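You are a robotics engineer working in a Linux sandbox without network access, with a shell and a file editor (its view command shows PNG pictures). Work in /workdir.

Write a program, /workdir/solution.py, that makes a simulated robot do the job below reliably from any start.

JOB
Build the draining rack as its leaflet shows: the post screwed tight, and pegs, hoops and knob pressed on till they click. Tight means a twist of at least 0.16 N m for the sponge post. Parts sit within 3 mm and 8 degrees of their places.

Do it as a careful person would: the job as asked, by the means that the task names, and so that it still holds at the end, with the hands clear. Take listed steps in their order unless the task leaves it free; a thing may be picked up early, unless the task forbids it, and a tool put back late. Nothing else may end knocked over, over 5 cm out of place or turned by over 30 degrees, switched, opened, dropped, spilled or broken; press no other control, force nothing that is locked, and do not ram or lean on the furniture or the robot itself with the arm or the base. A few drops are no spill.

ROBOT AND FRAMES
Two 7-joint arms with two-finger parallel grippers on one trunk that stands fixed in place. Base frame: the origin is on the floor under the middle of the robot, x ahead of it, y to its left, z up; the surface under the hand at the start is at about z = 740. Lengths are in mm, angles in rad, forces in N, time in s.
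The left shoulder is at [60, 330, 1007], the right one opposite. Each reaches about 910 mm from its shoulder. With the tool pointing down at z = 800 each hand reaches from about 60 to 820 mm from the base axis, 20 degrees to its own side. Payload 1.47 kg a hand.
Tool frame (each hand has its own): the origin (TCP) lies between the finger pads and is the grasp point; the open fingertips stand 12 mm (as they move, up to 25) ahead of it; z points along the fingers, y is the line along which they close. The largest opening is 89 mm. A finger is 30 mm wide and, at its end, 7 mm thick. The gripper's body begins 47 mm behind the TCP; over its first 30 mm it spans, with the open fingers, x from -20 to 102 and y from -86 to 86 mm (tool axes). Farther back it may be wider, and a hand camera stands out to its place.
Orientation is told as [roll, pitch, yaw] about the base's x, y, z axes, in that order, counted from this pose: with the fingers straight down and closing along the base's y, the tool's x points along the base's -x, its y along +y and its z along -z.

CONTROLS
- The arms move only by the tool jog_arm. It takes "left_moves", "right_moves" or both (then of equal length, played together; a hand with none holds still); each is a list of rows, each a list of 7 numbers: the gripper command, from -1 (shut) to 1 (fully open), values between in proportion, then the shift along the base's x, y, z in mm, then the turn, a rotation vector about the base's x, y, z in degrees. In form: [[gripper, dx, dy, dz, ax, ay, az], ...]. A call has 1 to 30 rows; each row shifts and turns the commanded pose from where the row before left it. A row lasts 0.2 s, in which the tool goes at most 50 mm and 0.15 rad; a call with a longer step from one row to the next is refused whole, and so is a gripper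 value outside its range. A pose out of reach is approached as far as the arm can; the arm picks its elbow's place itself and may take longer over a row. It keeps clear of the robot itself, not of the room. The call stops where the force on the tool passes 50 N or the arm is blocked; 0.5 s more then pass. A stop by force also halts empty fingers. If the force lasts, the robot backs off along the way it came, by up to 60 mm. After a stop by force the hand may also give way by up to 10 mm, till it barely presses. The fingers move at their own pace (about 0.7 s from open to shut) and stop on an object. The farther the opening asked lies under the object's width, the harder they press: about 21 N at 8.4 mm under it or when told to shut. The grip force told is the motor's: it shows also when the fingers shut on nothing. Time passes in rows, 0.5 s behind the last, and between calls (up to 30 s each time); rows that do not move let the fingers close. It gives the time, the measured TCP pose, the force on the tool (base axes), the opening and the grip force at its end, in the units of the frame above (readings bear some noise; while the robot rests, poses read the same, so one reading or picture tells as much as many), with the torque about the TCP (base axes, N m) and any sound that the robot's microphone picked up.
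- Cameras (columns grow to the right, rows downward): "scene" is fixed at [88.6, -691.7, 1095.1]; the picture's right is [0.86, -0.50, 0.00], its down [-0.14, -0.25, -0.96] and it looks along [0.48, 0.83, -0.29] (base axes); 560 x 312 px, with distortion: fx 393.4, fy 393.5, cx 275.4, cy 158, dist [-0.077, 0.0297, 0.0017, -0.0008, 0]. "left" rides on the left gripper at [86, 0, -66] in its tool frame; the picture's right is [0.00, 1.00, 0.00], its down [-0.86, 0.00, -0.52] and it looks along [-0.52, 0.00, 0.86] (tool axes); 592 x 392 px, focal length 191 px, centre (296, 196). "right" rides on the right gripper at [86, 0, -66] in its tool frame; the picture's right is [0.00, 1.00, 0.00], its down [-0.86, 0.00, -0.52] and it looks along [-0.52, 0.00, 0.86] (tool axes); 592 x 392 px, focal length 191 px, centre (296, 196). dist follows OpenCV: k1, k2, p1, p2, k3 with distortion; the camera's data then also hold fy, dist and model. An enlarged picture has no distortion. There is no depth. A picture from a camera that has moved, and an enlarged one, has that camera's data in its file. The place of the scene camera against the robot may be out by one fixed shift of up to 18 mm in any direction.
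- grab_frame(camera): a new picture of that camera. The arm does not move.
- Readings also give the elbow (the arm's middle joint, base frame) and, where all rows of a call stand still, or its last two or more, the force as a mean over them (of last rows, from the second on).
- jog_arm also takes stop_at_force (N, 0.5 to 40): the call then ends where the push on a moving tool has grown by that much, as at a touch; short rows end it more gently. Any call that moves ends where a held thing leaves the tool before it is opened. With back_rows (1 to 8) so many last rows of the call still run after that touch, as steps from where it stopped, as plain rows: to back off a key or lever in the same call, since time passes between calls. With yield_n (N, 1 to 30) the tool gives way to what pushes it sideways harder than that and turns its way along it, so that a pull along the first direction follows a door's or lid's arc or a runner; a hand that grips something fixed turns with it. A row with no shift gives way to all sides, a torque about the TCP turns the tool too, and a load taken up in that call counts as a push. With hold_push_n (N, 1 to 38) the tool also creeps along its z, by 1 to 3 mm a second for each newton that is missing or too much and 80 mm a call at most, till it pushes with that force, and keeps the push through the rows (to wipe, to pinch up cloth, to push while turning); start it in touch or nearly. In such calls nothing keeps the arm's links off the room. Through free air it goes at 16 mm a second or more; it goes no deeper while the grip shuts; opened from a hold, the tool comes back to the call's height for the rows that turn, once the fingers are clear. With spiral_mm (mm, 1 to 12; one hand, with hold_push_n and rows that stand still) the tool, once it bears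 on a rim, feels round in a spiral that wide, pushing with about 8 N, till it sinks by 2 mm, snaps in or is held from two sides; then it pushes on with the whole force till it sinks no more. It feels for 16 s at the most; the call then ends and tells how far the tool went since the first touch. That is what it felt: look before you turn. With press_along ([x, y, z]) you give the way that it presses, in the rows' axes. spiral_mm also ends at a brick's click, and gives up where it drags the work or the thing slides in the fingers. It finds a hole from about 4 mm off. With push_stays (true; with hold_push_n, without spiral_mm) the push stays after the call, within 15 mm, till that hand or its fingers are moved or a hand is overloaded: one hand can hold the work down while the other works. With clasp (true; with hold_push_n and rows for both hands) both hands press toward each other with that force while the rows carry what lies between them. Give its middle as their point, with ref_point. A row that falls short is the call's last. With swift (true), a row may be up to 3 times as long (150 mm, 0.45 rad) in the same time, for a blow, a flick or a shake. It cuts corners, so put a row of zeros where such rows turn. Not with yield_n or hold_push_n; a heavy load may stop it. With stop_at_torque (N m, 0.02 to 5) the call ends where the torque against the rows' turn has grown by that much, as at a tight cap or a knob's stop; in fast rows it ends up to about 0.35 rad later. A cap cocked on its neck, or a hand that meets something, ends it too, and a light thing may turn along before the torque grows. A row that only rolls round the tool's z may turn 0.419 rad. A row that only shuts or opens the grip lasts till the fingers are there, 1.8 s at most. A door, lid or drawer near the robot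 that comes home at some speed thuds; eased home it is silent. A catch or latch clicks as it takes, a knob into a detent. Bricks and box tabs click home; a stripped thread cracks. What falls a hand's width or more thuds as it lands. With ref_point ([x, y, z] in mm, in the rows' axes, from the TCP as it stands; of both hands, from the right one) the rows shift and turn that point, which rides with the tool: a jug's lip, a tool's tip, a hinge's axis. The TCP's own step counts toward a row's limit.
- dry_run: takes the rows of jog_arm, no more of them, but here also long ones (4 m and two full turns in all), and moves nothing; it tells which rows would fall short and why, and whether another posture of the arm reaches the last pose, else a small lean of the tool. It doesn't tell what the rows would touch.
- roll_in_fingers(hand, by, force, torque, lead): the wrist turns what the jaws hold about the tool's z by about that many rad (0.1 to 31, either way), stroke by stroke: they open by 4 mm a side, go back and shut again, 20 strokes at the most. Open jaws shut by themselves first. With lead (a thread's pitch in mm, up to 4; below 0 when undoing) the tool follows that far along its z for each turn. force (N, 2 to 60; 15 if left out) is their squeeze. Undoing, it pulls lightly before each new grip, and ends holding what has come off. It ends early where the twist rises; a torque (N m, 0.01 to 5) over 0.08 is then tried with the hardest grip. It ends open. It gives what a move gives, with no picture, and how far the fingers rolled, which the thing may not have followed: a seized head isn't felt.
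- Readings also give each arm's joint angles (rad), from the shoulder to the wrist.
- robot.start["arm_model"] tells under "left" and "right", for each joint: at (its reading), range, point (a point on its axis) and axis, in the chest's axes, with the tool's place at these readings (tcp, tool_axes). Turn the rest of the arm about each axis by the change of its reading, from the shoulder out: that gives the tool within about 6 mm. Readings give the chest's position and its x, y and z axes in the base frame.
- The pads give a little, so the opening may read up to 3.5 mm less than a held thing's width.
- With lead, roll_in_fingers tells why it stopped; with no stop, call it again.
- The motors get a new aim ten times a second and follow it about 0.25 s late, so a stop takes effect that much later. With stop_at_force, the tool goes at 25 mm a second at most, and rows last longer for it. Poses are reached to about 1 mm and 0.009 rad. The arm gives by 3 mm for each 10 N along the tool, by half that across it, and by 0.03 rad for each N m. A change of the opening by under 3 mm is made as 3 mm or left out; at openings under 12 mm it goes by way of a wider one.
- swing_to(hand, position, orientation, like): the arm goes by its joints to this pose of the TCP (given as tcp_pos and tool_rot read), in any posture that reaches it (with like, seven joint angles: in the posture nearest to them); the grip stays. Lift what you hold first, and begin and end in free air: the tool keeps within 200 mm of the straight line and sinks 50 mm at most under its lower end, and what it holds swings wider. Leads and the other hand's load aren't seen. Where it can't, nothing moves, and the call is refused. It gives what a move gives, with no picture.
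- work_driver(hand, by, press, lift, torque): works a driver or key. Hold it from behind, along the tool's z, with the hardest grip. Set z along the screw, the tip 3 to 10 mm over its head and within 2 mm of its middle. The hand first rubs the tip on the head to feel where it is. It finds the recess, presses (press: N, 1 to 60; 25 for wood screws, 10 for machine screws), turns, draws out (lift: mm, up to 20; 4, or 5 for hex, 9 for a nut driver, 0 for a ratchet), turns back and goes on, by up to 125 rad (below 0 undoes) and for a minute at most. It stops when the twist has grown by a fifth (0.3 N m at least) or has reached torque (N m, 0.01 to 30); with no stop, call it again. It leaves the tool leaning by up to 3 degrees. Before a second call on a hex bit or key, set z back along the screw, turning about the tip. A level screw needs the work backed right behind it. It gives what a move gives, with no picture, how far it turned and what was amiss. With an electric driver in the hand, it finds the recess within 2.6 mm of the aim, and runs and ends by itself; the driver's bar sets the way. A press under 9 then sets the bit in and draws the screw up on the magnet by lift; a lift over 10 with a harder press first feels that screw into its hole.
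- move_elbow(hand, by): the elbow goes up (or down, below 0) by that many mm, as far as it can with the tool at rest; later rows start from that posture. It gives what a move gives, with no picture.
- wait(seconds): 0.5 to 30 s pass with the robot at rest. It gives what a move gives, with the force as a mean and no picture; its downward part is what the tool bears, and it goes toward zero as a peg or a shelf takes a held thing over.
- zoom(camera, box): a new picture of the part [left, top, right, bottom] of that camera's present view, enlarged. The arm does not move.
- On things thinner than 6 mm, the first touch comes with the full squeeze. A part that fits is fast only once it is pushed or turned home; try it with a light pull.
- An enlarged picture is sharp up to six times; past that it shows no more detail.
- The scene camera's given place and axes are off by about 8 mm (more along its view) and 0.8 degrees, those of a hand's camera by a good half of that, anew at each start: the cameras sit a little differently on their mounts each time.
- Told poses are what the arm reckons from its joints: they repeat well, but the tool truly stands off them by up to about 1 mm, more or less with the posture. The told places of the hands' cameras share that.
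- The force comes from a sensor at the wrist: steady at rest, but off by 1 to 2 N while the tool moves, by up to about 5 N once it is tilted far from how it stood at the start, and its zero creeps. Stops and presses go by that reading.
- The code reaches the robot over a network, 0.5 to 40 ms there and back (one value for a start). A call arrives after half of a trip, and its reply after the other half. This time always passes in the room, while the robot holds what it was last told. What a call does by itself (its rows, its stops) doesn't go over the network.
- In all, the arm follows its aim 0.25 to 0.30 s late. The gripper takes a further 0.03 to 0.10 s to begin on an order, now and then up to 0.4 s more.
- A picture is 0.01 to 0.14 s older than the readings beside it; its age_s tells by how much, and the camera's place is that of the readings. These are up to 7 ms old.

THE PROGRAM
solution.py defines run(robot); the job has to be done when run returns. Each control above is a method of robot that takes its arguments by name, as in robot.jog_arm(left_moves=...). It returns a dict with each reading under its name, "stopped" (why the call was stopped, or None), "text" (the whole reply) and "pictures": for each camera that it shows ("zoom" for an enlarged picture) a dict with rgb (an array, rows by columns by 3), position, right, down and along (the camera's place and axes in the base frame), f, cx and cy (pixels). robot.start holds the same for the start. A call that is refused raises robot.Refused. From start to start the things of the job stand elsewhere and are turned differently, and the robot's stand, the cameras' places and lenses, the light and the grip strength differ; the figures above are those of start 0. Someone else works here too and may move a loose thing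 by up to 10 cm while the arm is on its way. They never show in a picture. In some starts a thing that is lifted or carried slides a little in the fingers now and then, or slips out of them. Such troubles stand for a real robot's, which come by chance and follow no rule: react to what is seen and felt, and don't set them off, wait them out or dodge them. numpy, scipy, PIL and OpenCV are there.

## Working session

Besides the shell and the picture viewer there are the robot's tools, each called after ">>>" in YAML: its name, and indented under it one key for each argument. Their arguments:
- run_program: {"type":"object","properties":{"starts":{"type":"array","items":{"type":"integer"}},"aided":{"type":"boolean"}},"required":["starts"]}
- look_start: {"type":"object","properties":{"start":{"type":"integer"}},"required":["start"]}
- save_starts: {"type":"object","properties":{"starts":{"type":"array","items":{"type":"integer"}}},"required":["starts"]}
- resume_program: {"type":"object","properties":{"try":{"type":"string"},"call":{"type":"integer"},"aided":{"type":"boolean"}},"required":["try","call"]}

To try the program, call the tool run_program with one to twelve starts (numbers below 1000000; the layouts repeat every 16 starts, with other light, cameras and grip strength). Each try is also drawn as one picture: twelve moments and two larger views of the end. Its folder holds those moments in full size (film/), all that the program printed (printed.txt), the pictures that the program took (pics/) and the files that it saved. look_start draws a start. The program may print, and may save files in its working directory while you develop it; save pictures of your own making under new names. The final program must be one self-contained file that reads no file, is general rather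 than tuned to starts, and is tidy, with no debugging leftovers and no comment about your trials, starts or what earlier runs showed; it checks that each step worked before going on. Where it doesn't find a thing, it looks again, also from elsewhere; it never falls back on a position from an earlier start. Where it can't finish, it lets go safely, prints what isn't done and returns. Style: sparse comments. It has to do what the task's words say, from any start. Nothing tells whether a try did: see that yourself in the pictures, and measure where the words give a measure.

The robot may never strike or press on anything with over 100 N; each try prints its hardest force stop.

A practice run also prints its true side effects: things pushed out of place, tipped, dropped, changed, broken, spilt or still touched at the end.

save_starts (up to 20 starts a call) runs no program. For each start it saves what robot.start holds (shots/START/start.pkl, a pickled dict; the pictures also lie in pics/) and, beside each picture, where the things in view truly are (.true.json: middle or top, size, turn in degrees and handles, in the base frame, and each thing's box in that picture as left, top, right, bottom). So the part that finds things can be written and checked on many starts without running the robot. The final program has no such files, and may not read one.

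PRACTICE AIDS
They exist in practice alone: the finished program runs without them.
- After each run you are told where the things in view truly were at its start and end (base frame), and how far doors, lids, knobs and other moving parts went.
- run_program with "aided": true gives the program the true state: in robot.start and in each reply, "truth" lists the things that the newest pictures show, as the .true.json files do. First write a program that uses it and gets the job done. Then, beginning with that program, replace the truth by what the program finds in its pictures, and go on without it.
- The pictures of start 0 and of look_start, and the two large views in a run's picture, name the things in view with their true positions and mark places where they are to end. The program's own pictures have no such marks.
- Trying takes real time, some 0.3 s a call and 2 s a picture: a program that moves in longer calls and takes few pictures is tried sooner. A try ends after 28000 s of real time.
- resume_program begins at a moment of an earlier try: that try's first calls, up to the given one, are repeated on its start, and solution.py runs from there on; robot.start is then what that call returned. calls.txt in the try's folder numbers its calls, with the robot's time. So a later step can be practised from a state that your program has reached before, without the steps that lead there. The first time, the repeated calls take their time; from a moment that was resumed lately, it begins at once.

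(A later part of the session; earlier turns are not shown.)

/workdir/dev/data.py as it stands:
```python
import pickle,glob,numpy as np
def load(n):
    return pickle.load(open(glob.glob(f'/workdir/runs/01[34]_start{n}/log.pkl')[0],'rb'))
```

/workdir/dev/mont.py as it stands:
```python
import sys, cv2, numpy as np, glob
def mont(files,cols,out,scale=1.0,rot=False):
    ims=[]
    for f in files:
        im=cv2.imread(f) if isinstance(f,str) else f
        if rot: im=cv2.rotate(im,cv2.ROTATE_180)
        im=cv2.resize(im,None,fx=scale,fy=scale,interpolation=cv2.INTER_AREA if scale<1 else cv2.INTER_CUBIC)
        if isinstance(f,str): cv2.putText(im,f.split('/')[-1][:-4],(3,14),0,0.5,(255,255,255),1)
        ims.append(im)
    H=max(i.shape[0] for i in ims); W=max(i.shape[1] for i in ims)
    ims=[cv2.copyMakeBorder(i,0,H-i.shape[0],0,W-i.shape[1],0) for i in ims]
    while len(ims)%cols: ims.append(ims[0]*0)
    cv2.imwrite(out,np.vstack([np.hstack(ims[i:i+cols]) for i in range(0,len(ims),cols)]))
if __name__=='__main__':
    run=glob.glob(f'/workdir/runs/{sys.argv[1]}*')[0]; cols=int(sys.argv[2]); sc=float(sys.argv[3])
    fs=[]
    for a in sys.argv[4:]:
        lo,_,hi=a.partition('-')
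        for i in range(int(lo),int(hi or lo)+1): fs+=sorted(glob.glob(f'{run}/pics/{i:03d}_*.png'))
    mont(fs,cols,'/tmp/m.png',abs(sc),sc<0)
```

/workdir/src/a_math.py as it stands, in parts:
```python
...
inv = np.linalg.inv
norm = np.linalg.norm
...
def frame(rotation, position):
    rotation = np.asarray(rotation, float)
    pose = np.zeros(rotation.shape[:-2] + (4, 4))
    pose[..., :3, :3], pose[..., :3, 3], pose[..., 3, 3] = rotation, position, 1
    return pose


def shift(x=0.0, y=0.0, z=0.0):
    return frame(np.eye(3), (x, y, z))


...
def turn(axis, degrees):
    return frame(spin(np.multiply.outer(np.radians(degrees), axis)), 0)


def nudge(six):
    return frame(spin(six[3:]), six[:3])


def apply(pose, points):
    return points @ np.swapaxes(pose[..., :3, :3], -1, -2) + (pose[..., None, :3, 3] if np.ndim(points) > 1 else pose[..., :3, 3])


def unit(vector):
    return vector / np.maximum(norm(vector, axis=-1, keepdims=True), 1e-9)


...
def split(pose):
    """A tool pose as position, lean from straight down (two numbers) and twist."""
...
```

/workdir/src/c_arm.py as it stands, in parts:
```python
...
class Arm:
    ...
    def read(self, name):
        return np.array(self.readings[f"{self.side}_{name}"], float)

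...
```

View /tmp/m.png

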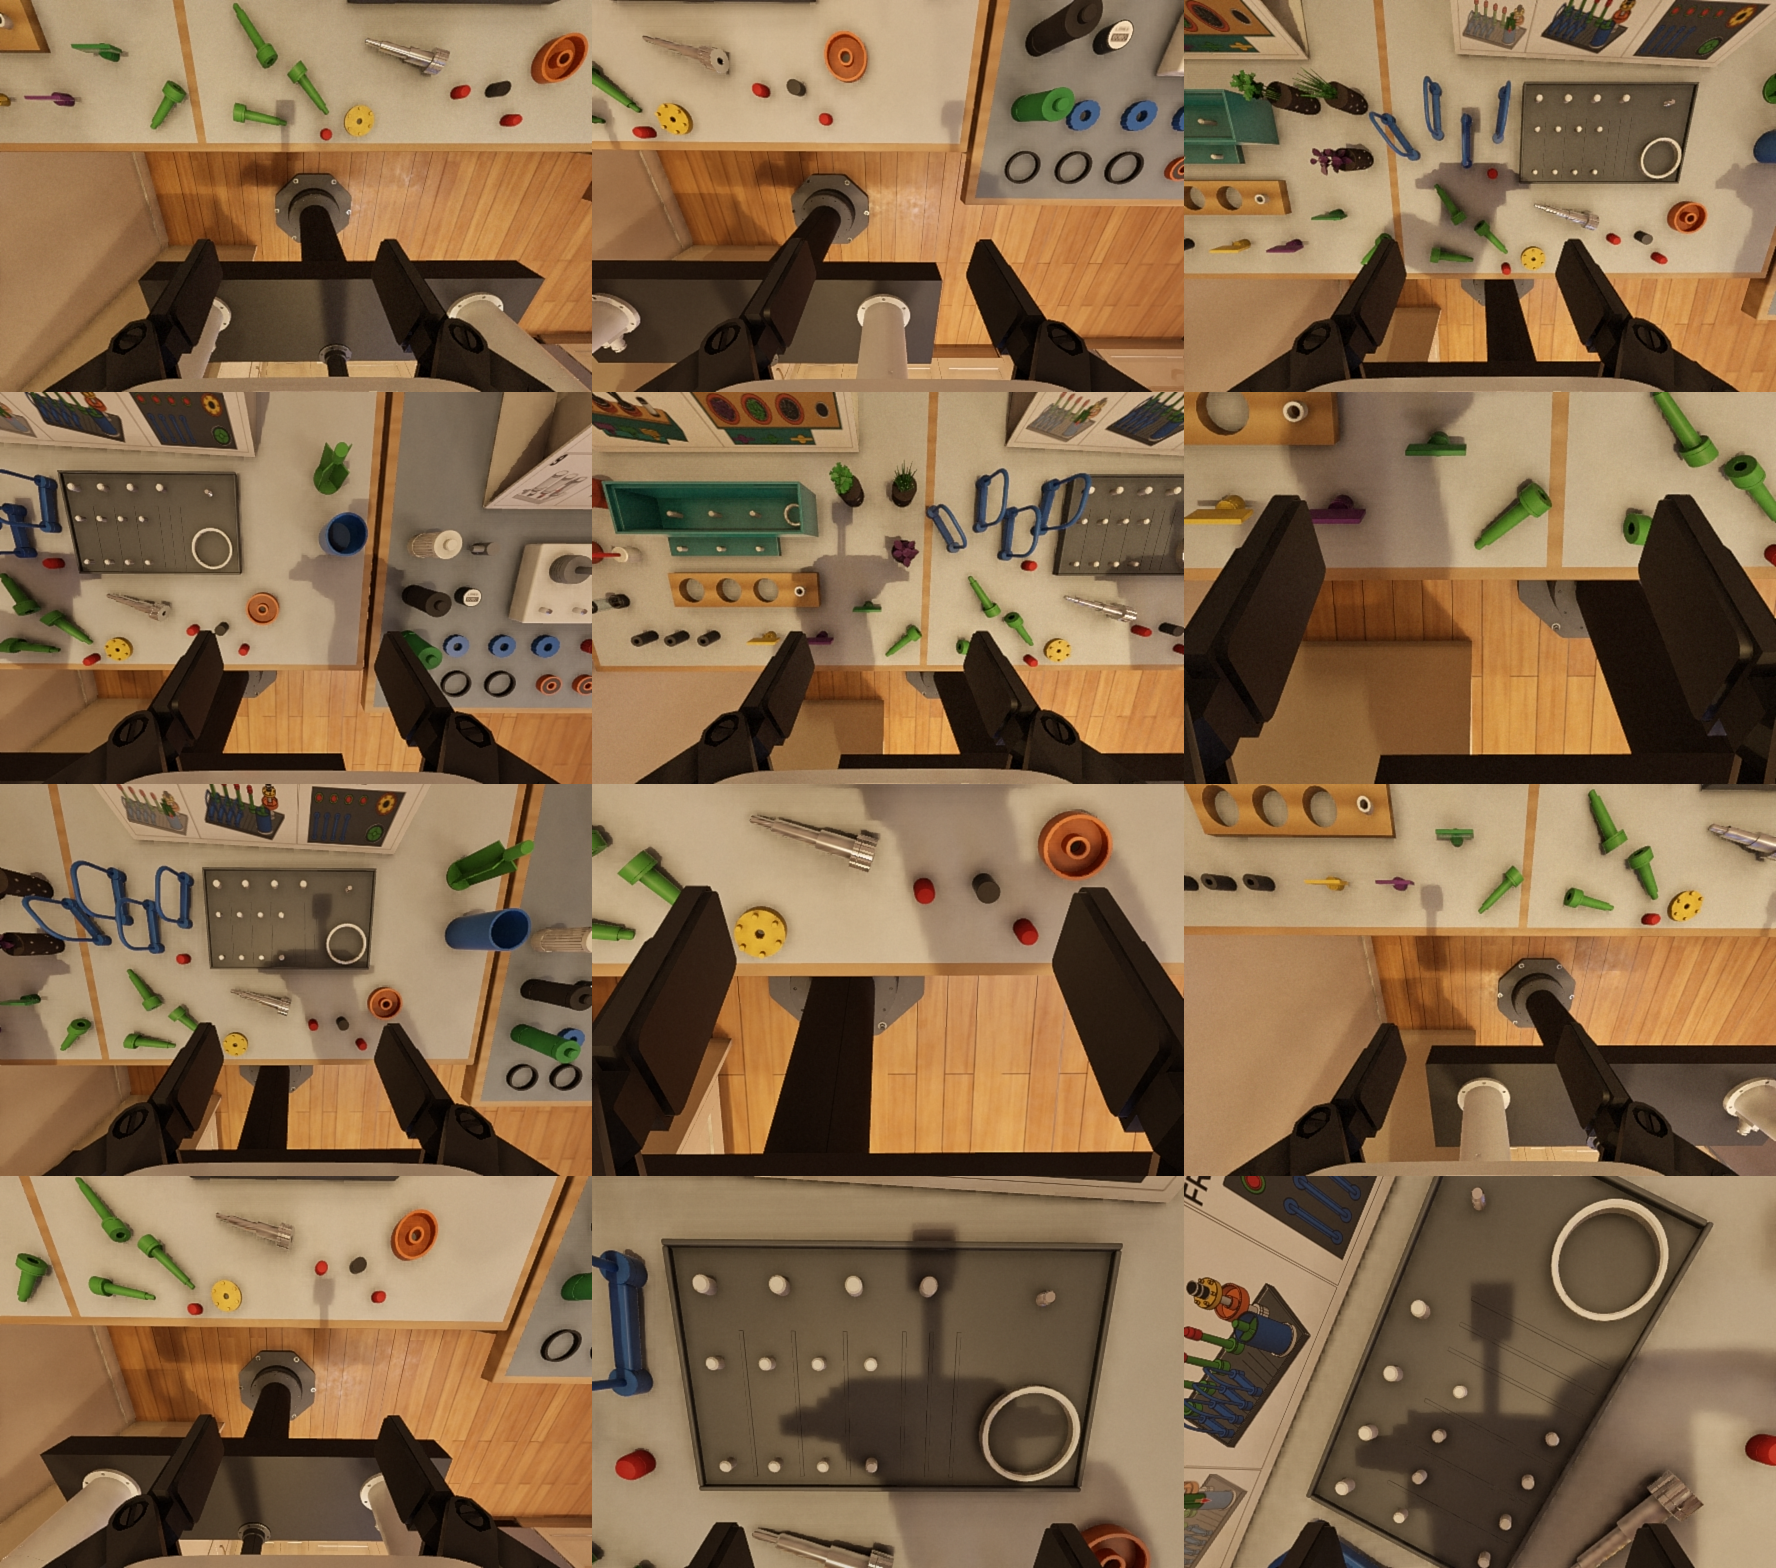

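```bash
cd /workdir/src
cat > b_shapes.py <<'E'
# ---------------------------------------------------------------- shapes: lists of convex solids, each given by its corners

def lathe(bottom, top, radius, top_radius=None, x=0.0, y=0.0, sides=36):
    angles = np.arange(sides) * 2 * np.pi / sides
    ring = np.c_[np.cos(angles), np.sin(angles), np.zeros(sides)] * (1 + (np.pi / sides) ** 2 / 3)
    return np.vstack([ring * radius + (x, y, bottom), ring * (top_radius or radius) + (x, y, top)])


def box(xs, ys, zs):
    return np.array([(x, y, z) for x in xs for y in ys for z in zs], float)


def rod(start, end, radius):
    along = unit(np.subtract(end, start, dtype=float))
    across = unit(np.cross(along, X if abs(along[0]) < 0.9 else Y))
    pose = frame(np.array([across, np.cross(along, across), along]).T, start)
    return apply(pose, lathe(0, norm(np.subtract(end, start)), radius, sides=20))


def placed(pose, solids):
    return [apply(pose, solid) for solid in solids]


def fingertip(opening):
    return np.sqrt(55 ** 2 - (35.47 - (89 - opening) / 2) ** 2) - 30.04


def finger_solids(opening):
    tip, inner = fingertip(opening), opening / 2
    return [box((-15, 15), (side * inner, side * (inner + thick)), (tip - 39, tip - short))
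            for side in (-1, 1) for thick, short in ((7, 0), (13, 11))]


def gripper_solids(opening):
    tip, inner = fingertip(opening), opening / 2
    solids = finger_solids(opening) + [np.vstack([box((-22, 22), (-51, 51), [-42]), box((-37, 37), (-51, 51), (-85, -150))])]
    for side in (-1, 1):
        solids.append(np.vstack([box((-18, 18), (side * (inner + 3), side * (inner + 25)), [tip - 42]),
                                 box((-18, 18), (side * 15, side * (inner + 46)), (tip - 66, tip - 86))]))
    return solids


WRIST = [box((78, 106), (-14, 14), (-94, -62)), rod((92, 0, -78), (37, 0, -122), 8), box((-56, -33), (-20, 20), (-117, -80)),
         lathe(-290, -150, 46, sides=16)]

PEG_STUDS = [(x, 57) for x in (-118, -72, -26, 20)]
HOOP_STUDS = [(x, -25) for x in (-118, -84, -50, -16)]
POST_STUD, RING = (94, 51), (94, -37)
FLOOR = 12.0
TRAY = box((-140, 140), (-82, 82), (0, 15))
STUDS = ([lathe(FLOOR, 23.5, 5, x=x, y=y, sides=20) for x, y in PEG_STUDS]
         + [lathe(FLOOR, 22, 4, x=x, y=y + side, sides=20) for x, y in HOOP_STUDS for side in (-35, 35)]
         + [lathe(FLOOR, 21, 33.5, None, *RING, sides=60)])
LEAFLET = apply(turn(Y, 33), box((0, 4), (-195, 195), (0, 310)))


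def hoop_solids():
    arch = [(0, 15 + 20 * np.cos(a), 55 + 20 * np.sin(a)) for a in np.linspace(0, np.pi / 2, 5)]
    line = [(0, 35, 15), *arch, *[(0, -y, z) for _, y, z in arch[::-1]], (0, -35, 15)]
    return ([lathe(0, 15.5, 9.6, y=y) for y in (-35, 35)] + [rod((0, -35, 7.7), (0, 35, 7.7), 7.5)]
            + [rod(a, b, 2.9) for a, b in zip(line, line[1:])])


E
cat > d_vision.py <<'E'
# ---------------------------------------------------------------- pictures

EDGE_WEIGHTS = {"green": (-1, 1, 0), "red": (1, -1, 0), "orange": (1, -0.5, -0.5), "yellow": (0.5, 0.5, -1), "blue": (-1, 0, 1),
                "dark": (-0.3, -0.4, -0.2), "light": (0.3, 0.4, 0.2)}


class View:
    """A picture from a hand's camera."""

    def __init__(self, arm, picture):
        self.arm, self.rgb = arm, picture["rgb"]
        self.f, self.centre = picture["f"], np.array([picture["cx"], picture["cy"]]) - 0.5
        u, _, v = np.linalg.svd(np.array([picture["right"], picture["down"], picture["along"]]).T)
        self.told = frame(u @ v, picture["position"])
        self.tool, self.opening = arm.pose, arm.opening
        self.smooth = cv2.GaussianBlur(self.rgb.astype(np.float32), (0, 0), 0.7)

    @property
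    def pose(self):
        return self.told @ nudge(self.arm.mount)

    def pixels(self, points):
        return points[..., :2] / np.maximum(points[..., 2:], 5) * self.f + self.centre

    def project(self, points):
        return self.pixels(apply(inv(self.pose), points))

    def contains(self, pixels, border=3):
        return ((pixels > border) & (pixels < np.array(self.rgb.shape[1::-1]) - 1 - border)).all(-1)

    def cover(self, solids, grow=0):
        """The pixels that these solids cover."""
        mask, to_camera = np.zeros(self.rgb.shape[:2], np.uint8), inv(self.pose)
        for solid in solids:
            corners = apply(to_camera, solid)
            if corners[:, 2].max() > 5:
                cv2.fillConvexPoly(mask, cv2.convexHull(np.round(self.pixels(corners) * 8).astype(np.int32)), 1, shift=3)
        return cv2.dilate(mask, disc(grow))

    def hand(self):
        return self.cover(placed(self.tool, gripper_solids(self.opening)), 2 + self.f / 100)


def disc(radius):
    return cv2.getStructuringElement(cv2.MORPH_ELLIPSE, (2 * int(radius) + 1,) * 2)


def sample(image, pixels):
    pixels = np.float32(pixels).reshape(len(pixels), -1, 2)
    return cv2.remap(image, pixels[..., 0], pixels[..., 1], cv2.INTER_LINEAR, borderMode=cv2.BORDER_REPLICATE)


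class Outline:
    """The outline of some solids in one view. place(x) gives their pose for the parameters x of a fit."""

    def __init__(self, view, solids, colour, place, hidden=None):
        self.view, self.solids, self.place = view, solids, place
        self.hidden = view.hand() if hidden is None else hidden
        self.image = view.smooth @ np.float32(EDGE_WEIGHTS[colour]) if colour in EDGE_WEIGHTS else view.smooth

    def to_camera(self, x):
        return inv(self.view.pose) @ self.place(x)

    def trace(self, x):
        """Points on the visible outline, their pixels and the outward normals there."""
        view, to_camera = self.view, self.to_camera(x)
        self.scale = view.f / max(apply(to_camera, np.mean([s.mean(0) for s in self.solids], 0))[2], 50)
        points, normals, union = [], [], np.zeros(view.rgb.shape[:2], np.uint8)
        for solid in self.solids:
            pixels = view.pixels(apply(to_camera, solid))
            order = cv2.convexHull(np.float32(pixels), returnPoints=False)[:, 0]
            cv2.fillConvexPoly(union, np.round(pixels[order] * 8).astype(np.int32), 1, shift=3)
            order = np.r_[order, order[0]]
            sides = np.diff(pixels[order], axis=0)
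            length = np.r_[0, np.cumsum(norm(sides, axis=1))]
            at = np.linspace(0, length[-1], int(np.clip(length[-1] / max(2, self.scale), 6, 300)), endpoint=False) + 1e-3
            points.append(np.stack([np.interp(at, length, column) for column in solid[order].T], 1))
            normals.append(unit(sides[np.searchsorted(length[:-1], at) - 1][:, ::-1] * (1, -1)))
        points, normals = np.vstack(points), np.vstack(normals)
        pixels = view.pixels(apply(to_camera, points))
        seen = (view.contains(pixels) & (sample(union, np.round(pixels + 1.6 * normals))[:, 0] == 0)
                & (sample(self.hidden, np.round(pixels))[:, 0] == 0))
        return points[seen], pixels[seen], normals[seen]

    def match(self, x, reach):
        """Looks for an edge within reach (mm) of each outline point."""
        self.points, pixels, self.normals = self.trace(x)
        self.edges, self.strength = pixels, np.zeros(len(pixels))
        if not len(pixels):
            return
        reach = max(2, round(reach * self.scale))
        steps = np.arange(-reach - 1, reach + 1.1, 0.5)
        values = sample(self.image, pixels[:, None] + self.normals[:, None] * steps[:, None])
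        drop, steps = values[:, :-4] - values[:, 4:], steps[2:-2]
        if drop.ndim == 3:
            drop = norm(drop, axis=2) / 2
        best = np.argmax(drop * np.exp(-0.5 * (steps / reach) ** 2), 1).clip(1, len(steps) - 2)
        before, self.strength, after = (drop[np.arange(len(best)), best + k] for k in (-1, 0, 1))
        peak = np.clip(0.5 * (before - after) / np.minimum(before - 2 * self.strength + after, -1e-6), -1, 1)
        self.edges = pixels + self.normals * (steps[best] + 0.5 * peak)[:, None]

    def misfit(self, x):
        pixels = self.view.pixels(apply(self.to_camera(x), self.points))
        return ((pixels - self.edges) * self.normals).sum(1) / self.scale

    def agrees(self, x):
        return (self.strength > 5) & (abs(self.misfit(x)) < max(0.5, 0.8 / self.scale))


def fit(outlines, spread, reaches=(4, 2, 1)):
    """Parameters, each expected within its spread of zero, that lay the outlines on edges; and the share that lies on one."""
    spread, x = np.array(spread, float), np.zeros(len(spread))
    for reach in reaches:
        for outline in outlines:
            outline.match(x * spread, reach)

        def misfit(x):
            return np.concatenate([outline.misfit(x * spread) for outline in outlines])

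        trust = np.concatenate([np.clip(o.strength / 10 - 0.3, 0, 1) * min(o.scale, 2) ** 2 for o in outlines])
        now = misfit(x)
        slope = np.array([misfit(x + 0.01 * e) - now for e in np.eye(len(x))]).T / 0.01
        step = np.zeros(len(x))
        for width in reach / np.array([1, 2, 3, 4, 4, 4]):
            weight = trust / (1 + ((now + slope @ step) / width) ** 2) ** 2
            step = -np.linalg.solve(slope.T * weight @ slope + np.eye(len(x)), slope.T @ (weight * now) + x)
        x = x + step
    agree = np.concatenate([outline.agrees(x * spread) for outline in outlines])
    return x * spread, agree.sum() / (len(agree) + 4)


E
cat > /workdir/dev/env.py <<'E'
import glob,sys,types,pickle,time
sys.path.insert(0,'/workdir/dev')
for _f in sorted(glob.glob('/workdir/src/[a-z]_*.py')): exec(compile(open(_f).read(),_f,'exec'))
from mont import mont
from data import load
np.set_printoptions(precision=2,suppress=True,linewidth=190)
class FakeArm:
    def __init__(s,side): s.side=side; s.mount=np.zeros(6); s.white=None
def views_of(n):
    d=load(n); arms={s:FakeArm(s) for s in('left','right')}; V=[]
    for e in d['log']:
        if e['tag']=='scene': continue
        a=arms[e['side']]; a.pose=e['tool']; a.opening=e['opening']; v=View(a,e['pic']); v.tag=e['tag']; V.append(v)
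    return d,arms,V
def draw(view,outs,xs,S=1,crop=None):
    im=cv2.resize(view.rgb[...,::-1],None,fx=S,fy=S,interpolation=cv2.INTER_CUBIC); allp=[]
    for o,x in zip(outs,xs):
        if o.view is not view: continue
        o.match(x,1); ok=o.agrees(x); px=(view.pixels(apply(o.to_camera(x),o.points))+.5)*S-.5; allp+=list(px)
        for (u,v),k in zip(px,ok):
            if 0<=u<im.shape[1]-1 and 0<=v<im.shape[0]-1: im[int(round(v)),int(round(u))]=(255,255,0) if k else (255,0,255)
    if crop and allp:
        a=np.maximum(np.min(allp,0)-crop,0).astype(int); b=(np.max(allp,0)+crop).astype(int); im=im[a[1]:b[1],a[0]:b[0]]
    return im
E
cat > /workdir/dev/cal1.py <<'E'
from env import *
class MOutline(Outline):
    def to_camera(s,x):
        k=4+6*(s.view.arm.side=='right'); return inv(s.view.pose@nudge(x[k:k+6]))@s.place(x)
def calib(n,tags,fingers=False,show=False):
    d,arms,V=views_of(n); t=[t for t in d['truth'] if 'base' in t['name']][0]
    B=shift(*t['centre'][:2],740)@turn(Z,t['yaw'])
    for stage,reaches in enumerate([(12,8,5),(4,2,1,.7)]):
        place=lambda x:B@nudge(np.r_[x[:3],0,0,x[3]])
        outs=[]
        for v in V:
            if v.tag not in tags: continue
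            if stage==0: outs.append(MOutline(v,[TRAY],'dark',place))
            outs.append(MOutline(v,STUDS,'light',place))
        x,q=fit(outs,[10,10,.3,.03]+[5,5,5,.012,.012,.012]*2,reaches)
        B=place(x); arms['left'].mount+=x[4:10]; arms['right'].mount+=x[10:]
    return d,arms,V,B,q,t,outs
if __name__=='__main__':
    res={}
    for n in range(16,32):
        t0=time.time(); d,arms,V,B,q,t,outs=calib(n,('start','survey','calib'))
        k=np.r_[1,1,1,[57.3]*3]; z=np.zeros(16)
        print(n,'%.2f'%q,B[:3,3]-np.r_[t['centre'][:2],740],arms['left'].mount*k,arms['right'].mount*k,'%.2f'%np.median(np.concatenate([abs(o.misfit(z)) for o in outs if o.view.tag=='calib'])),'%.1fs'%(time.time()-t0))
        res[n]=(B,arms['left'].mount,arms['right'].mount)
    pickle.dump(res,open('/workdir/dev/cal1.pkl','wb'))
E
cd /workdir/dev; python3 cal1.py
```

```text
16 0.54 [-0.95 -2.54  0.59] [-4.53  2.69 -3.21  0.35  0.38 -0.56] [ -1.28  -2.89 -11.09   0.22   0.34   0.17] 0.46 0.4s
17 0.53 [-1.8  -3.   -0.62] [-2.13 -4.18 -9.62 -0.43  0.07  0.04] [-10.08  -1.61  10.73   0.57  -0.29  -0.01] 0.39 0.4s
18 0.56 [ 0.45 -2.7  -3.87] [ 6.07  4.86  7.25 -0.04  0.36 -0.34] [ 9.   -2.55  6.01  0.78 -1.14  0.14] 0.42 0.4s
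19 0.49 [-1.92 -2.83 -0.14] [ 2.58  2.3   2.44  0.14 -0.28  0.11] [-2.24  0.74 -3.2   0.25  0.58  0.47] 0.41 0.4s
20 0.46 [-2.75 -2.81 -1.59] [-3.39 -0.35  3.39 -0.31  1.14 -0.23] [-3.43  0.68 10.37  0.84 -0.33  0.26] 0.68 0.4s
21 0.60 [-0.64 -3.43  0.97] [-2.01 -3.33 -1.19  0.1  -0.33 -0.11] [-3.23  1.64  2.01 -0.08 -0.29 -0.03] 0.35 0.4s
22 0.53 [ 0.18 -3.09 -0.92] [ 2.7   3.73 -3.16 -0.43  0.15 -0.02] [-8.13  2.36  5.12  0.49  0.32  0.66] 0.46 0.4s
23 0.59 [-2.18 -2.71  1.31] [-0.95 -0.11  0.18  0.09  0.25 -0.02] [-4.15  0.25  0.43  0.54  0.66 -0.23] 0.37 0.4s
24 0.50 [-0.56  1.37  1.24] [-3.58 -0.59  6.3   0.06 -0.03  0.05] [-3.3   1.78 -3.99  0.22  0.74  0.4 ] 0.38 0.4s
25 0.44 [-1.04 -3.05  0.52] [ 1.8   3.39 -5.92  0.5   0.35  0.04] [-8.    4.99 -4.72  0.36  0.86  0.32] 0.60 0.4s
26 0.56 [ 0.06 -2.71 -5.62] [-1.19 -7.34  5.89  0.26  0.33  0.  ] [-0.7   0.48 15.28  0.38  0.34 -0.84] 0.43 0.4s
27 0.53 [-2.58 -2.87  1.44] [-9.93  4.92 -3.44 -0.08  0.6   0.35] [-2.47 -3.51 -7.54 -0.27  0.04 -0.08] 0.46 0.4s
28 0.54 [-1.54 -2.28  1.2 ] [-3.32  5.36 -4.73  0.34  0.68  0.1 ] [ 7.19  1.13 -0.46 -0.06  0.36  0.39] 0.44 0.4s
29 0.53 [-3.22 -1.48  4.93] [  0.65  -2.13 -13.28  -0.23  -0.54   0.36] [-1.62  1.55 -9.54  0.13  0.3   0.23] 0.42 0.4s
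30 0.56 [-0.97 -1.19 -0.62] [-1.29 -1.19 -5.4  -0.05 -0.04 -0.21] [ 1.02 -1.54  5.09 -0.29 -0.06 -0.01] 0.45 0.4s
31 0.42 [-2.22 -2.06  2.24] [ 4.9  -6.28 -4.69 -0.39 -0.08  0.08] [ 2.22  1.61  1.5  -0.18  0.28 -0.11] 0.77 0.4s
```

```bash
cd /workdir/dev; python3 - <<'E'
from cal1 import *
d,arms,V,B,q,t,outs=calib(23,('start','survey','calib'))
z=np.zeros(16); outs=outs+[MOutline(v,[TRAY],'dark',outs[0].place) for v in V]
mont([draw(v,outs,[z]*len(outs),1.5) for v in V if v.tag=='calib'][::2],2,'/tmp/m.png',1)
E
```

```text
(no output)
```

View /tmp/m.png

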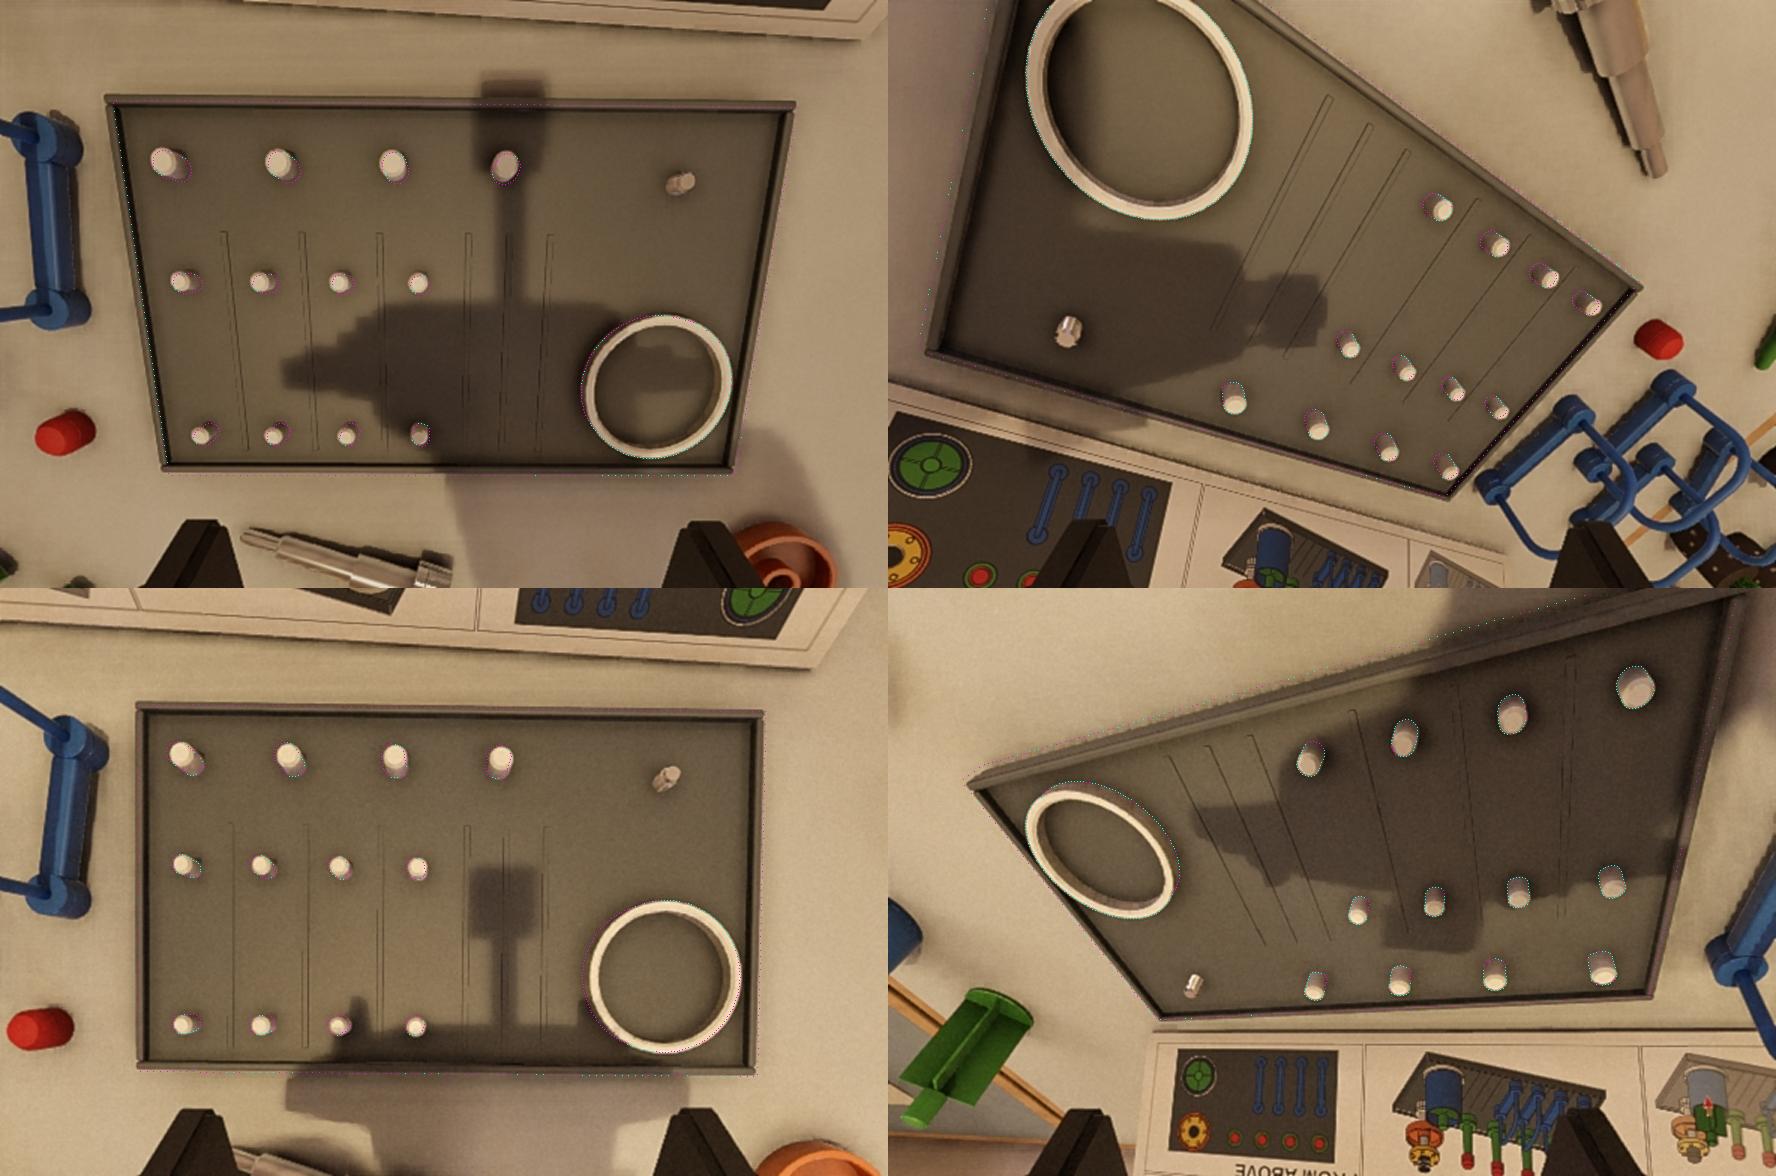

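```bash
cd /workdir/src; python3 - <<'E'
s=open('d_vision.py').read()
s=s.replace("def __init__(self, view, solids, colour, place, hidden=None):\n        self.view, self.solids, self.place = view, solids, place","def __init__(self, view, solids, colour, place, hidden=None, error=0.15):\n        self.view, self.solids, self.place, self.error = view, solids, place, error")
s=s.replace("np.clip(o.strength / 10 - 0.3, 0, 1) * min(o.scale, 2) ** 2 for o in outlines","np.clip(o.strength / 10 - 0.3, 0, 1) / (len(o.points) + 15) / o.error ** 2 for o in outlines")
open('d_vision.py','w').write(s)
E
cat > /workdir/dev/base1.py <<'E'
from env import *
from scipy.optimize import least_squares
res=pickle.load(open('/workdir/dev/cal1.pkl','rb'))
C=[(x,57,23.5,4.5) for x in(-118,-72,-26,20)]+[(x,y,22,3.5) for y in(-60,10) for x in(-118,-84,-50,-16)]+[(94,-37,21,33.5)]
C=np.array(C,float)
def disk(c): return lathe(c[2]-.02,c[2],c[3],None,c[0],c[1],sides=48)
obs=[]
for n in range(16,32):
    d,arms,V=views_of(n); B,arms['left'].mount,arms['right'].mount=res[n]
    for v in V:
        if v.tag!='calib': continue
        pl=lambda x:B@nudge(x); h=v.hand()
        x,q=fit([Outline(v,[disk(c) for c in C],'light',pl,h,.03)],[3,3,3,.01,.01,.01],(3,2,1,1)); M=pl(x)
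        row=[]
        for i,c in enumerate(C):
            o=Outline(v,[disk(c)],'light',None,h,.02)
            o.place=lambda y,c=c: M@shift(c[0]+y[0],c[1]+y[1],c[2])@np.diag([1+y[2]/c[3],1+y[2]/c[3],1,1])@shift(*-c[:3])
            y,qq=fit([o],[1,1,1],(1,1,.7))
            if qq>.75 and len(o.points)>(8 if i<12 else 80): row.append((i,v.project(apply(M,c[:3]+[y[0],y[1],0])),c[3]+y[2]))
        if len(row)>=10: obs.append((n,v,M,row))
print(len(obs)); 
print('radii',np.array([np.median([r[2] for o in obs for r in o[3] if r[0]==i]) for i in range(13)]))
P=C[:,:3].copy()
for it in range(6):
    A=[np.zeros((3,3)) for _ in P]; b=[np.zeros(3) for _ in P]; E=[]
    for k,(n,v,M,row) in enumerate(obs):
        I=[r[0] for r in row]; U=np.array([r[1] for r in row])
        o=least_squares(lambda x:(v.project(apply(M@nudge(x),P[I]))-U).ravel(),np.zeros(6),x_scale=[1,1,1,.005,.005,.005]); M=M@nudge(o.x); obs[k]=(n,v,M,row); E+=list(o.fun)
        T=inv(M)@v.pose
        for i,u in zip(I,U):
            dd=unit(T[:3,:3]@np.r_[(u-v.centre)/v.f,1]); W=np.eye(3)-np.outer(dd,dd); A[i]+=W; b[i]+=W@T[:3,3]
    P=np.array([np.linalg.solve(a,c) for a,c in zip(A,b)])
print(np.std(E)); print(P)
pickle.dump((P,[(n,v.arm.side,v.told,v.f,v.centre,row) for n,v,M,row in obs]),open('/workdir/dev/base1.pkl','wb'))
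# tray
outs=[]
def tr(y): return shift(y[0],y[1],0)@np.diag([1+y[2]/140,1+y[3]/82,1+y[4]/15,1])
for n,v,M,row in obs[::2]: outs.append(Outline(v,[TRAY],'dark',lambda y,M=M:M@tr(y)))
print(fit(outs,[3,3,3,3,3],(5,3,2,1)))
E
cd /workdir/dev; python3 base1.py
```

```text
75
radii [ 5.08  5.08  5.06  5.05  4.06  4.04  3.98  4.    4.06  4.05  4.05  4.04 33.49]
0.11192130117511519
[[-118.     57.01   23.45]
 [ -72.     57.01   23.39]
 [ -26.01   56.95   23.41]
 [  19.95   57.     23.35]
 [-117.99  -59.96   21.95]
 [ -84.    -60.01   21.82]
 [ -50.01  -60.03   21.82]
 [ -16.    -60.05   21.85]
 [-117.99   10.02   22.23]
 [ -83.99   10.01   22.19]
 [ -49.98    9.98   22.19]
 [ -16.01    9.93   22.13]
 [  94.01  -36.94   21.24]]
(array([-0.34, -0.53, -1.56, -1.63,  1.3 ]), np.float64(0.9503414028553694))
```

```bash
cd /workdir/src; python3 - <<'E'
s=open('b_shapes.py').read()
a=s.index('TRAY ='); b=s.index('LEAFLET =')
s=s[:a]+'''TRAY = box((-139, 139), (-81, 81), (0, 16))
STUD_TOPS = ([lathe(23.3, 23.4, 5, None, x, y, 24) for x, y in PEG_STUDS]
             + [lathe(21.9, 22, 4, None, x, y + side, 24) for x, y in HOOP_STUDS for side in (-35, 35)])
RING_TOP = [lathe(21.1, 21.2, 33.5, None, *RING, 60)]
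'''+s[b:]
open('b_shapes.py','w').write(s)
E
cat > /workdir/dev/cal1.py <<'E'
from env import *
class MOutline(Outline):
    def to_camera(s,x):
        k=4+6*(s.view.arm.side=='right'); return inv(s.view.pose@nudge(x[k:k+6]))@s.place(x)
def calib(n,tags,fingers=False,show=False):
    d,arms,V=views_of(n); t=[t for t in d['truth'] if 'base' in t['name']][0]
    B=shift(*t['centre'][:2],740)@turn(Z,t['yaw'])
    for stage,reaches in enumerate([(12,8,5),(4,3,2,2)]):
        place=lambda x:B@nudge(np.r_[x[:3],0,0,x[3]])
        outs=[]
        for v in V:
            if v.tag not in tags: continue
            if stage==0: outs.append(MOutline(v,[TRAY],'dark',place,error=1))
            outs.append(MOutline(v,STUD_TOPS+RING_TOP,'light',place,error=.3 if v.tag=='calib' else .6))
        x,q=fit(outs,[10,10,.3,.03]+[5,5,5,.012,.012,.012]*2,reaches)
        B=place(x); arms['left'].mount+=x[4:10]; arms['right'].mount+=x[10:]
    return d,arms,V,B,q,t,outs
if __name__=='__main__':
    res={}
    for n in range(16,32):
        t0=time.time(); d,arms,V,B,q,t,outs=calib(n,('start','survey','calib'))
        k=np.r_[1,1,1,[57.3]*3]; z=np.zeros(16)
        print(n,'%.2f'%q,B[:3,3]-np.r_[t['centre'][:2],740],arms['left'].mount*k,arms['right'].mount*k,'%.2f'%np.median(np.concatenate([abs(o.misfit(z)) for o in outs if o.view.tag=='calib'])),'%.1fs'%(time.time()-t0))
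        res[n]=(B,arms['left'].mount,arms['right'].mount)
        if n in(16,17,22):
          for v in V:
            if v.tag=='calib':
                x,q=fit([Outline(v,STUD_TOPS+RING_TOP,'light',lambda x:shift(*x[:3])@B@nudge(np.r_[0,0,0,x[3:]]),error=.03)],[3,3,3,.01,.01,.01],(3,2,1)); print('    ',v.arm.side,np.degrees(split(v.tool)[3:]).round(),x*k,'%.2f'%q)
    pickle.dump(res,open('/workdir/dev/cal1.pkl','wb'))
E
cd /workdir/dev; python3 cal1.py
```

```text
16 0.68 [-0.99 -2.47 -0.05] [-4.56  2.64 -3.01  0.36  0.38 -0.53] [  0.42  -2.35 -13.13   0.24   0.47   0.01] 0.32 0.4s
     right [  0. -14. 180.] [-0.37  0.38 -0.34 -0.12 -0.13  0.02] 0.92
     right [-16. -15. 115.] [-3.12 -0.84  0.56 -0.28 -0.11 -0.24] 0.94
     right [ 0. -0. 15.] [-4.51  3.29  0.47 -0.08  0.2   0.03] 0.98
     right [ 15.  -0. -85.] [-0.39  3.17  0.28  0.09  0.05  0.04] 0.94
     left [  0. -15. 180.] [ 0.08 -0.   -0.19 -0.1   0.05  0.01] 0.90
     left [  15.  -15. -115.] [ 0.1  -0.05  0.11 -0.18 -0.06  0.03] 0.94
     left [ -0.   0. -15.] [-0.1  -0.11  0.08  0.02 -0.01  0.03] 0.97
     left [-15.   0.  85.] [ 0.08  0.17  0.11 -0.19  0.02 -0.1 ] 0.94
17 0.73 [-1.88 -2.98 -0.02] [  0.34  -1.24 -12.14  -0.03  -0.29   0.23] [-10.84  -1.85   9.96   0.45  -0.12   0.01] 0.22 0.4s
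     right [   0.  -15. -180.] [-0.14 -0.03  0.08 -0.15 -0.09 -0.01] 0.94
     right [-15. -15. 115.] [-0.02  0.01 -0.18 -0.25  0.05  0.02] 0.94
     right [ 0. -0. 15.] [-0.15  0.01 -0.14 -0.13  0.14  0.04] 0.97
     right [ 15.   0. -85.] [-0.01 -0.09 -0.27 -0.05 -0.05 -0.02] 0.96
     left [   0.  -15. -180.] [ 0.21  0.19  0.12 -0.16 -0.04 -0.05] 0.94
     left [  15.  -15. -115.] [ 1.67 -1.07 -0.16 -0.16 -0.19 -0.03] 0.98
     left [ -0.   0. -15.] [4.06 1.35 0.73 0.01 0.02 0.04] 0.93
     left [-15.  -0.  85.] [ 1.65  3.1   0.05 -0.13  0.12 -0.02] 0.94
18 0.67 [-0.08 -4.55 -0.08] [ 8.28  6.25  2.75 -0.11  0.28 -0.37] [ 4.78 -2.42 -0.14  0.53 -0.2   0.35] 0.34 0.4s
19 0.70 [ 0.87 -0.89 -0.03] [ 1.46 -0.74  0.58  0.09 -0.51  0.1 ] [-2.8   0.13 -3.48  0.03  0.01  0.45] 0.23 0.4s
20 0.65 [-3.54 -2.94  0.01] [ 0.58  0.87  0.53 -0.27  0.23 -0.03] [-2.83  0.78  8.26  0.7  -0.36  0.17] 0.36 0.4s
21 0.73 [-1.43 -3.6   0.02] [-1.78 -2.75 -1.28  0.22 -0.39 -0.04] [-2.42  0.58  2.6  -0.23 -0.31 -0.2 ] 0.32 0.4s
22 0.67 [-2.66 -3.33 -0.04] [ 1.62  4.4  -3.98 -0.77  0.29  0.11] [-5.32  3.53  2.9   0.3   0.25  0.45] 0.34 0.4s
     right [  0. -15. 180.] [ 0.15  0.14 -0.23 -0.14 -0.1   0.  ] 0.94
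     right [-15. -15. 115.] [-0.17  0.03 -0.44 -0.21 -0.14  0.02] 0.94
     right [-0.  0. 15.] [-0.26  0.07  0.03 -0.19 -0.03  0.09] 0.95
     right [ 15.  -0. -85.] [-0.05 -0.15 -0.07 -0.04 -0.14 -0.04] 0.98
     left [ -0. -15. 180.] [ 0.92  0.53 -0.18 -0.45 -0.14 -0.23] 0.92
     left [  15.  -15. -115.] [ 1.47 -1.33 -0.76 -0.22 -0.49 -0.31] 0.95
     left [ -0.  -0. -15.] [ 4.21 -0.42  0.13  0.33 -0.12 -0.19] 0.95
     left [-15.  -0.  85.] [ 3.53  2.55 -0.4  -0.12  0.27 -0.09] 0.92
23 0.72 [-1.88 -2.14  0.16] [-0.73 -0.34  0.8   0.17  0.12  0.01] [-2.9   0.27  1.92  0.6   0.39 -0.42] 0.31 0.4s
24 0.64 [-0.46  1.35  0.08] [-3.29 -0.51  7.19  0.15 -0.09  0.05] [ 0.91  0.03 -2.23 -0.33  0.35 -0.08] 0.32 0.4s
25 0.62 [-3.6  -1.58 -0.  ] [ 1.08  2.57 -6.51  0.19  0.08  0.22] [-0.87  2.6  -5.54 -0.19 -0.07 -0.14] 0.48 0.4s
26 0.64 [-0.87 -3.83 -0.06] [ 1.63 -3.02 -1.2   0.48 -0.01 -0.03] [-0.32  2.12  9.56  0.15  0.38 -0.74] 0.35 0.4s
27 0.70 [-2.57 -2.77  0.02] [-6.73  1.85 -2.24 -0.73 -0.11  0.3 ] [-2.57 -3.44 -6.35 -0.17  0.05 -0.09] 0.28 0.4s
28 0.69 [-0.94 -0.76 -0.04] [-3.74  3.77 -2.67  0.18  0.77  0.03] [ 6.22  3.13 -1.91  0.14  0.54  0.33] 0.38 0.4s
29 0.69 [-2.84 -1.59  0.03] [-3.78 -3.15 -7.07 -0.29 -0.24  0.34] [-1.37 -0.28 -5.17  0.03  0.32  0.13] 0.29 0.4s
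30 0.62 [-1.07 -1.21 -0.02] [-0.92 -1.03 -6.61 -0.05 -0.11 -0.13] [-0.12  0.2   4.42 -0.03  0.1   0.21] 0.46 0.4s
31 0.66 [-1.25 -2.98  0.03] [ 4.29 -4.91 -2.41 -0.03  0.02  0.07] [ 2.67  0.73  1.52 -0.13  0.5  -0.1 ] 0.35 0.4s
```

```bash
cat > /workdir/dev/cal1.py <<'E'
from env import *
class MOutline(Outline):
    def to_camera(s,x): return inv(s.view.pose@nudge(x[6:12]))@s.place(x)
def calib(d,arm,V,tags,zs=.3):
    t=[t for t in d['truth'] if 'base' in t['name']][0]
    B=shift(*t['centre'][:2],740)@turn(Z,t['yaw'])
    for stage,reaches in enumerate([(12,8,5),(4,3,2,2,1)]):
        place=lambda x:shift(*x[:3])@B@nudge(np.r_[0,0,0,x[3:6]])
        outs=[]
        for v in V:
            if v.tag not in tags or v.arm is not arm: continue
            if stage==0: outs.append(MOutline(v,[TRAY],'dark',place,error=1))
            outs.append(MOutline(v,STUD_TOPS+RING_TOP,'light',place,error=.1 if v.tag=='calib' else .3))
        x,q=fit(outs,[10,10,zs,.003,.003,.03]+[5,5,5,.012,.012,.012],reaches)
        B=place(x); arm.mount+=x[6:]
    return B,q,t,outs
k=np.r_[1,1,1,[57.3]*3]; z=np.zeros(12)
if __name__=='__main__':
    res={}
    for n in range(16,32):
        d,arms,V=views_of(n); s=f'{n}'
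        for a in arms.values():
            B,q,t,outs=calib(d,a,V,('start','survey','calib'),1)
            s+=f" | {q:.2f} {B[:3,3]-np.r_[t['centre'][:2],740]} {np.degrees(B[:2,2])} {a.mount*k} {np.median(np.concatenate([abs(o.misfit(z)) for o in outs if o.view.tag=='calib'])):.2f}"
            res[n,a.side]=(B,a.mount)
        print(s)
    pickle.dump(res,open('/workdir/dev/cal1.pkl','wb'))
E
cd /workdir/dev; python3 cal1.py
```

```text
16 | 0.94 [-0.91 -2.5  -0.38] [0.02 0.01] [-4.65  2.73 -2.62  0.41  0.41 -0.53] 0.14 | 0.84 [-3.09 -0.74 -0.06] [ 0.02 -0.03] [ -1.21  -1.19 -11.85   0.19   0.39  -0.04] 0.21
17 | 0.95 [ 0.34 -1.95 -0.9 ] [0.06 0.03] [ -0.12  -2.96 -11.67   0.08  -0.34   0.18] 0.11 | 0.96 [-1.95 -3.   -0.12] [0.08 0.  ] [-10.8   -1.59  10.     0.51  -0.12  -0.01] 0.10
18 | 0.86 [-0.39 -2.34 -1.33] [0.09 0.08] [ 6.63  7.01  4.45  0.12  0.24 -0.35] 0.22 | 0.89 [-0.   -4.7  -0.49] [-0.02  0.2 ] [ 4.27 -2.23  0.04  0.6  -0.08  0.37] 0.19
19 | 0.93 [-1.95 -2.95 -1.21] [0.12 0.12] [ 3.19  1.67  2.72  0.05 -0.42  0.09] 0.15 | 0.95 [ 0.95 -0.9  -0.57] [ 0.04 -0.  ] [-2.62  0.56 -2.76  0.16 -0.03  0.48] 0.12
20 | 0.85 [-0.3  -2.55 -1.34] [0.07 0.03] [ 2.51  1.14  2.5   0.25  0.11 -0.37] 0.21 | 0.90 [-3.6  -2.88  0.08] [ 0.07 -0.02] [-2.62  0.7   8.16  0.67 -0.39  0.16] 0.16
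21 | 0.89 [-0.46 -3.44 -0.07] [0.   0.11] [-2.04 -3.31 -0.77  0.18 -0.33 -0.16] 0.15 | 0.96 [-1.64 -3.68 -1.18] [0.07 0.02] [-2.04  0.18  3.65 -0.24 -0.36 -0.21] 0.12
22 | 0.93 [ 0.28 -3.02 -2.02] [0.07 0.08] [ 2.73  3.73 -2.55 -0.37  0.16 -0.07] 0.13 | 0.96 [-2.64 -3.31 -0.82] [0.07 0.07] [-5.38  3.39  3.57  0.32  0.27  0.45] 0.13
23 | 0.94 [-1.42 -3.33 -1.55] [0.08 0.08] [-1.19 -0.68  2.57  0.22  0.28 -0.  ] 0.14 | 0.95 [-1.72 -1.78 -0.21] [ 0.02 -0.03] [-2.45  0.12  2.52  0.59  0.25 -0.4 ] 0.11
24 | 0.94 [-0.49  1.3   0.36] [-0.06  0.04] [-3.62 -0.62  6.93  0.1  -0.02  0.09] 0.10 | 0.92 [ 0.06  3.78 -1.02] [-0.08  0.02] [ 0.34  0.99 -1.05 -0.14  0.21 -0.08] 0.16
25 | 0.81 [-0.84 -2.94 -1.07] [0.06 0.06] [ 2.19  3.27 -4.67  0.58  0.29 -0.02] 0.24 | 0.93 [-3.65 -1.55 -0.4 ] [0.08 0.15] [-0.78  2.6  -5.2  -0.18 -0.08 -0.2 ] 0.15
26 | 0.89 [-0.35 -1.19 -0.86] [0.05 0.07] [ 0.58 -4.76  0.8   0.53  0.04 -0.07] 0.18 | 0.93 [-0.77 -3.86 -0.33] [0.02 0.03] [-0.48  2.23  9.84  0.21  0.4  -0.73] 0.16
27 | 0.85 [-0.28 -2.95 -1.14] [0.09 0.04] [-4.64  1.88 -1.45 -0.44 -0.26  0.04] 0.23 | 0.95 [-2.63 -2.72 -0.3 ] [0.02 0.06] [-2.56 -3.84 -6.18 -0.24  0.04 -0.09] 0.11
28 | 0.92 [-1.32 -2.44 -1.09] [0.05 0.08] [-3.25  4.31 -3.3   0.26  0.69  0.08] 0.15 | 0.95 [-0.83 -0.64 -1.29] [ 0.07 -0.02] [ 6.56  3.29 -0.63  0.27  0.46  0.36] 0.11
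29 | 0.94 [-0.59 -4.5  -1.85] [0.02 0.15] [-0.88 -5.31 -6.64 -0.37 -0.33  0.22] 0.13 | 0.95 [-2.89 -1.52  0.3 ] [0.09 0.09] [-1.18 -0.07 -5.49  0.05  0.27  0.12] 0.12
30 | 0.88 [-1.21 -0.99 -0.98] [0.04 0.04] [-0.76 -1.41 -5.96 -0.08 -0.16 -0.1 ] 0.21 | 0.82 [ 0.35 -2.19 -0.78] [0.04 0.1 ] [-2.26  0.66  5.33  0.34  0.38  0.21] 0.22
31 | 0.88 [-1.11 -3.09 -0.58] [0.05 0.02] [ 4.23 -4.83 -1.6   0.05  0.04  0.07] 0.19 | 0.92 [-2.61 -0.98 -0.02] [ 0.02 -0.03] [ 1.62  2.34  2.4  -0.06  0.37 -0.13] 0.15
```

```bash
cd /workdir/dev; python3 - <<'E'
from env import *
res=pickle.load(open('cal1.pkl','rb')); ims=[]
for n,side in((23,'right'),(17,'right'),(17,'left'),(24,'left')):
    d,arms,V=views_of(n)
    for a in arms.values(): a.mount=res[n,a.side][1]
    v=[v for v in V if v.tag=='fingers' and v.arm.side==side][0]
    v.rgb=np.uint8(255*(v.rgb/255)**.55)
    o=Outline(v,finger_solids(v.opening),'dark',lambda x:v.tool,np.zeros((392,592),np.uint8))
    ims.append(draw(v,[o],[0],1.6))
mont(ims,2,'/tmp/m.png',1)
E
```

```text
(no output)
```

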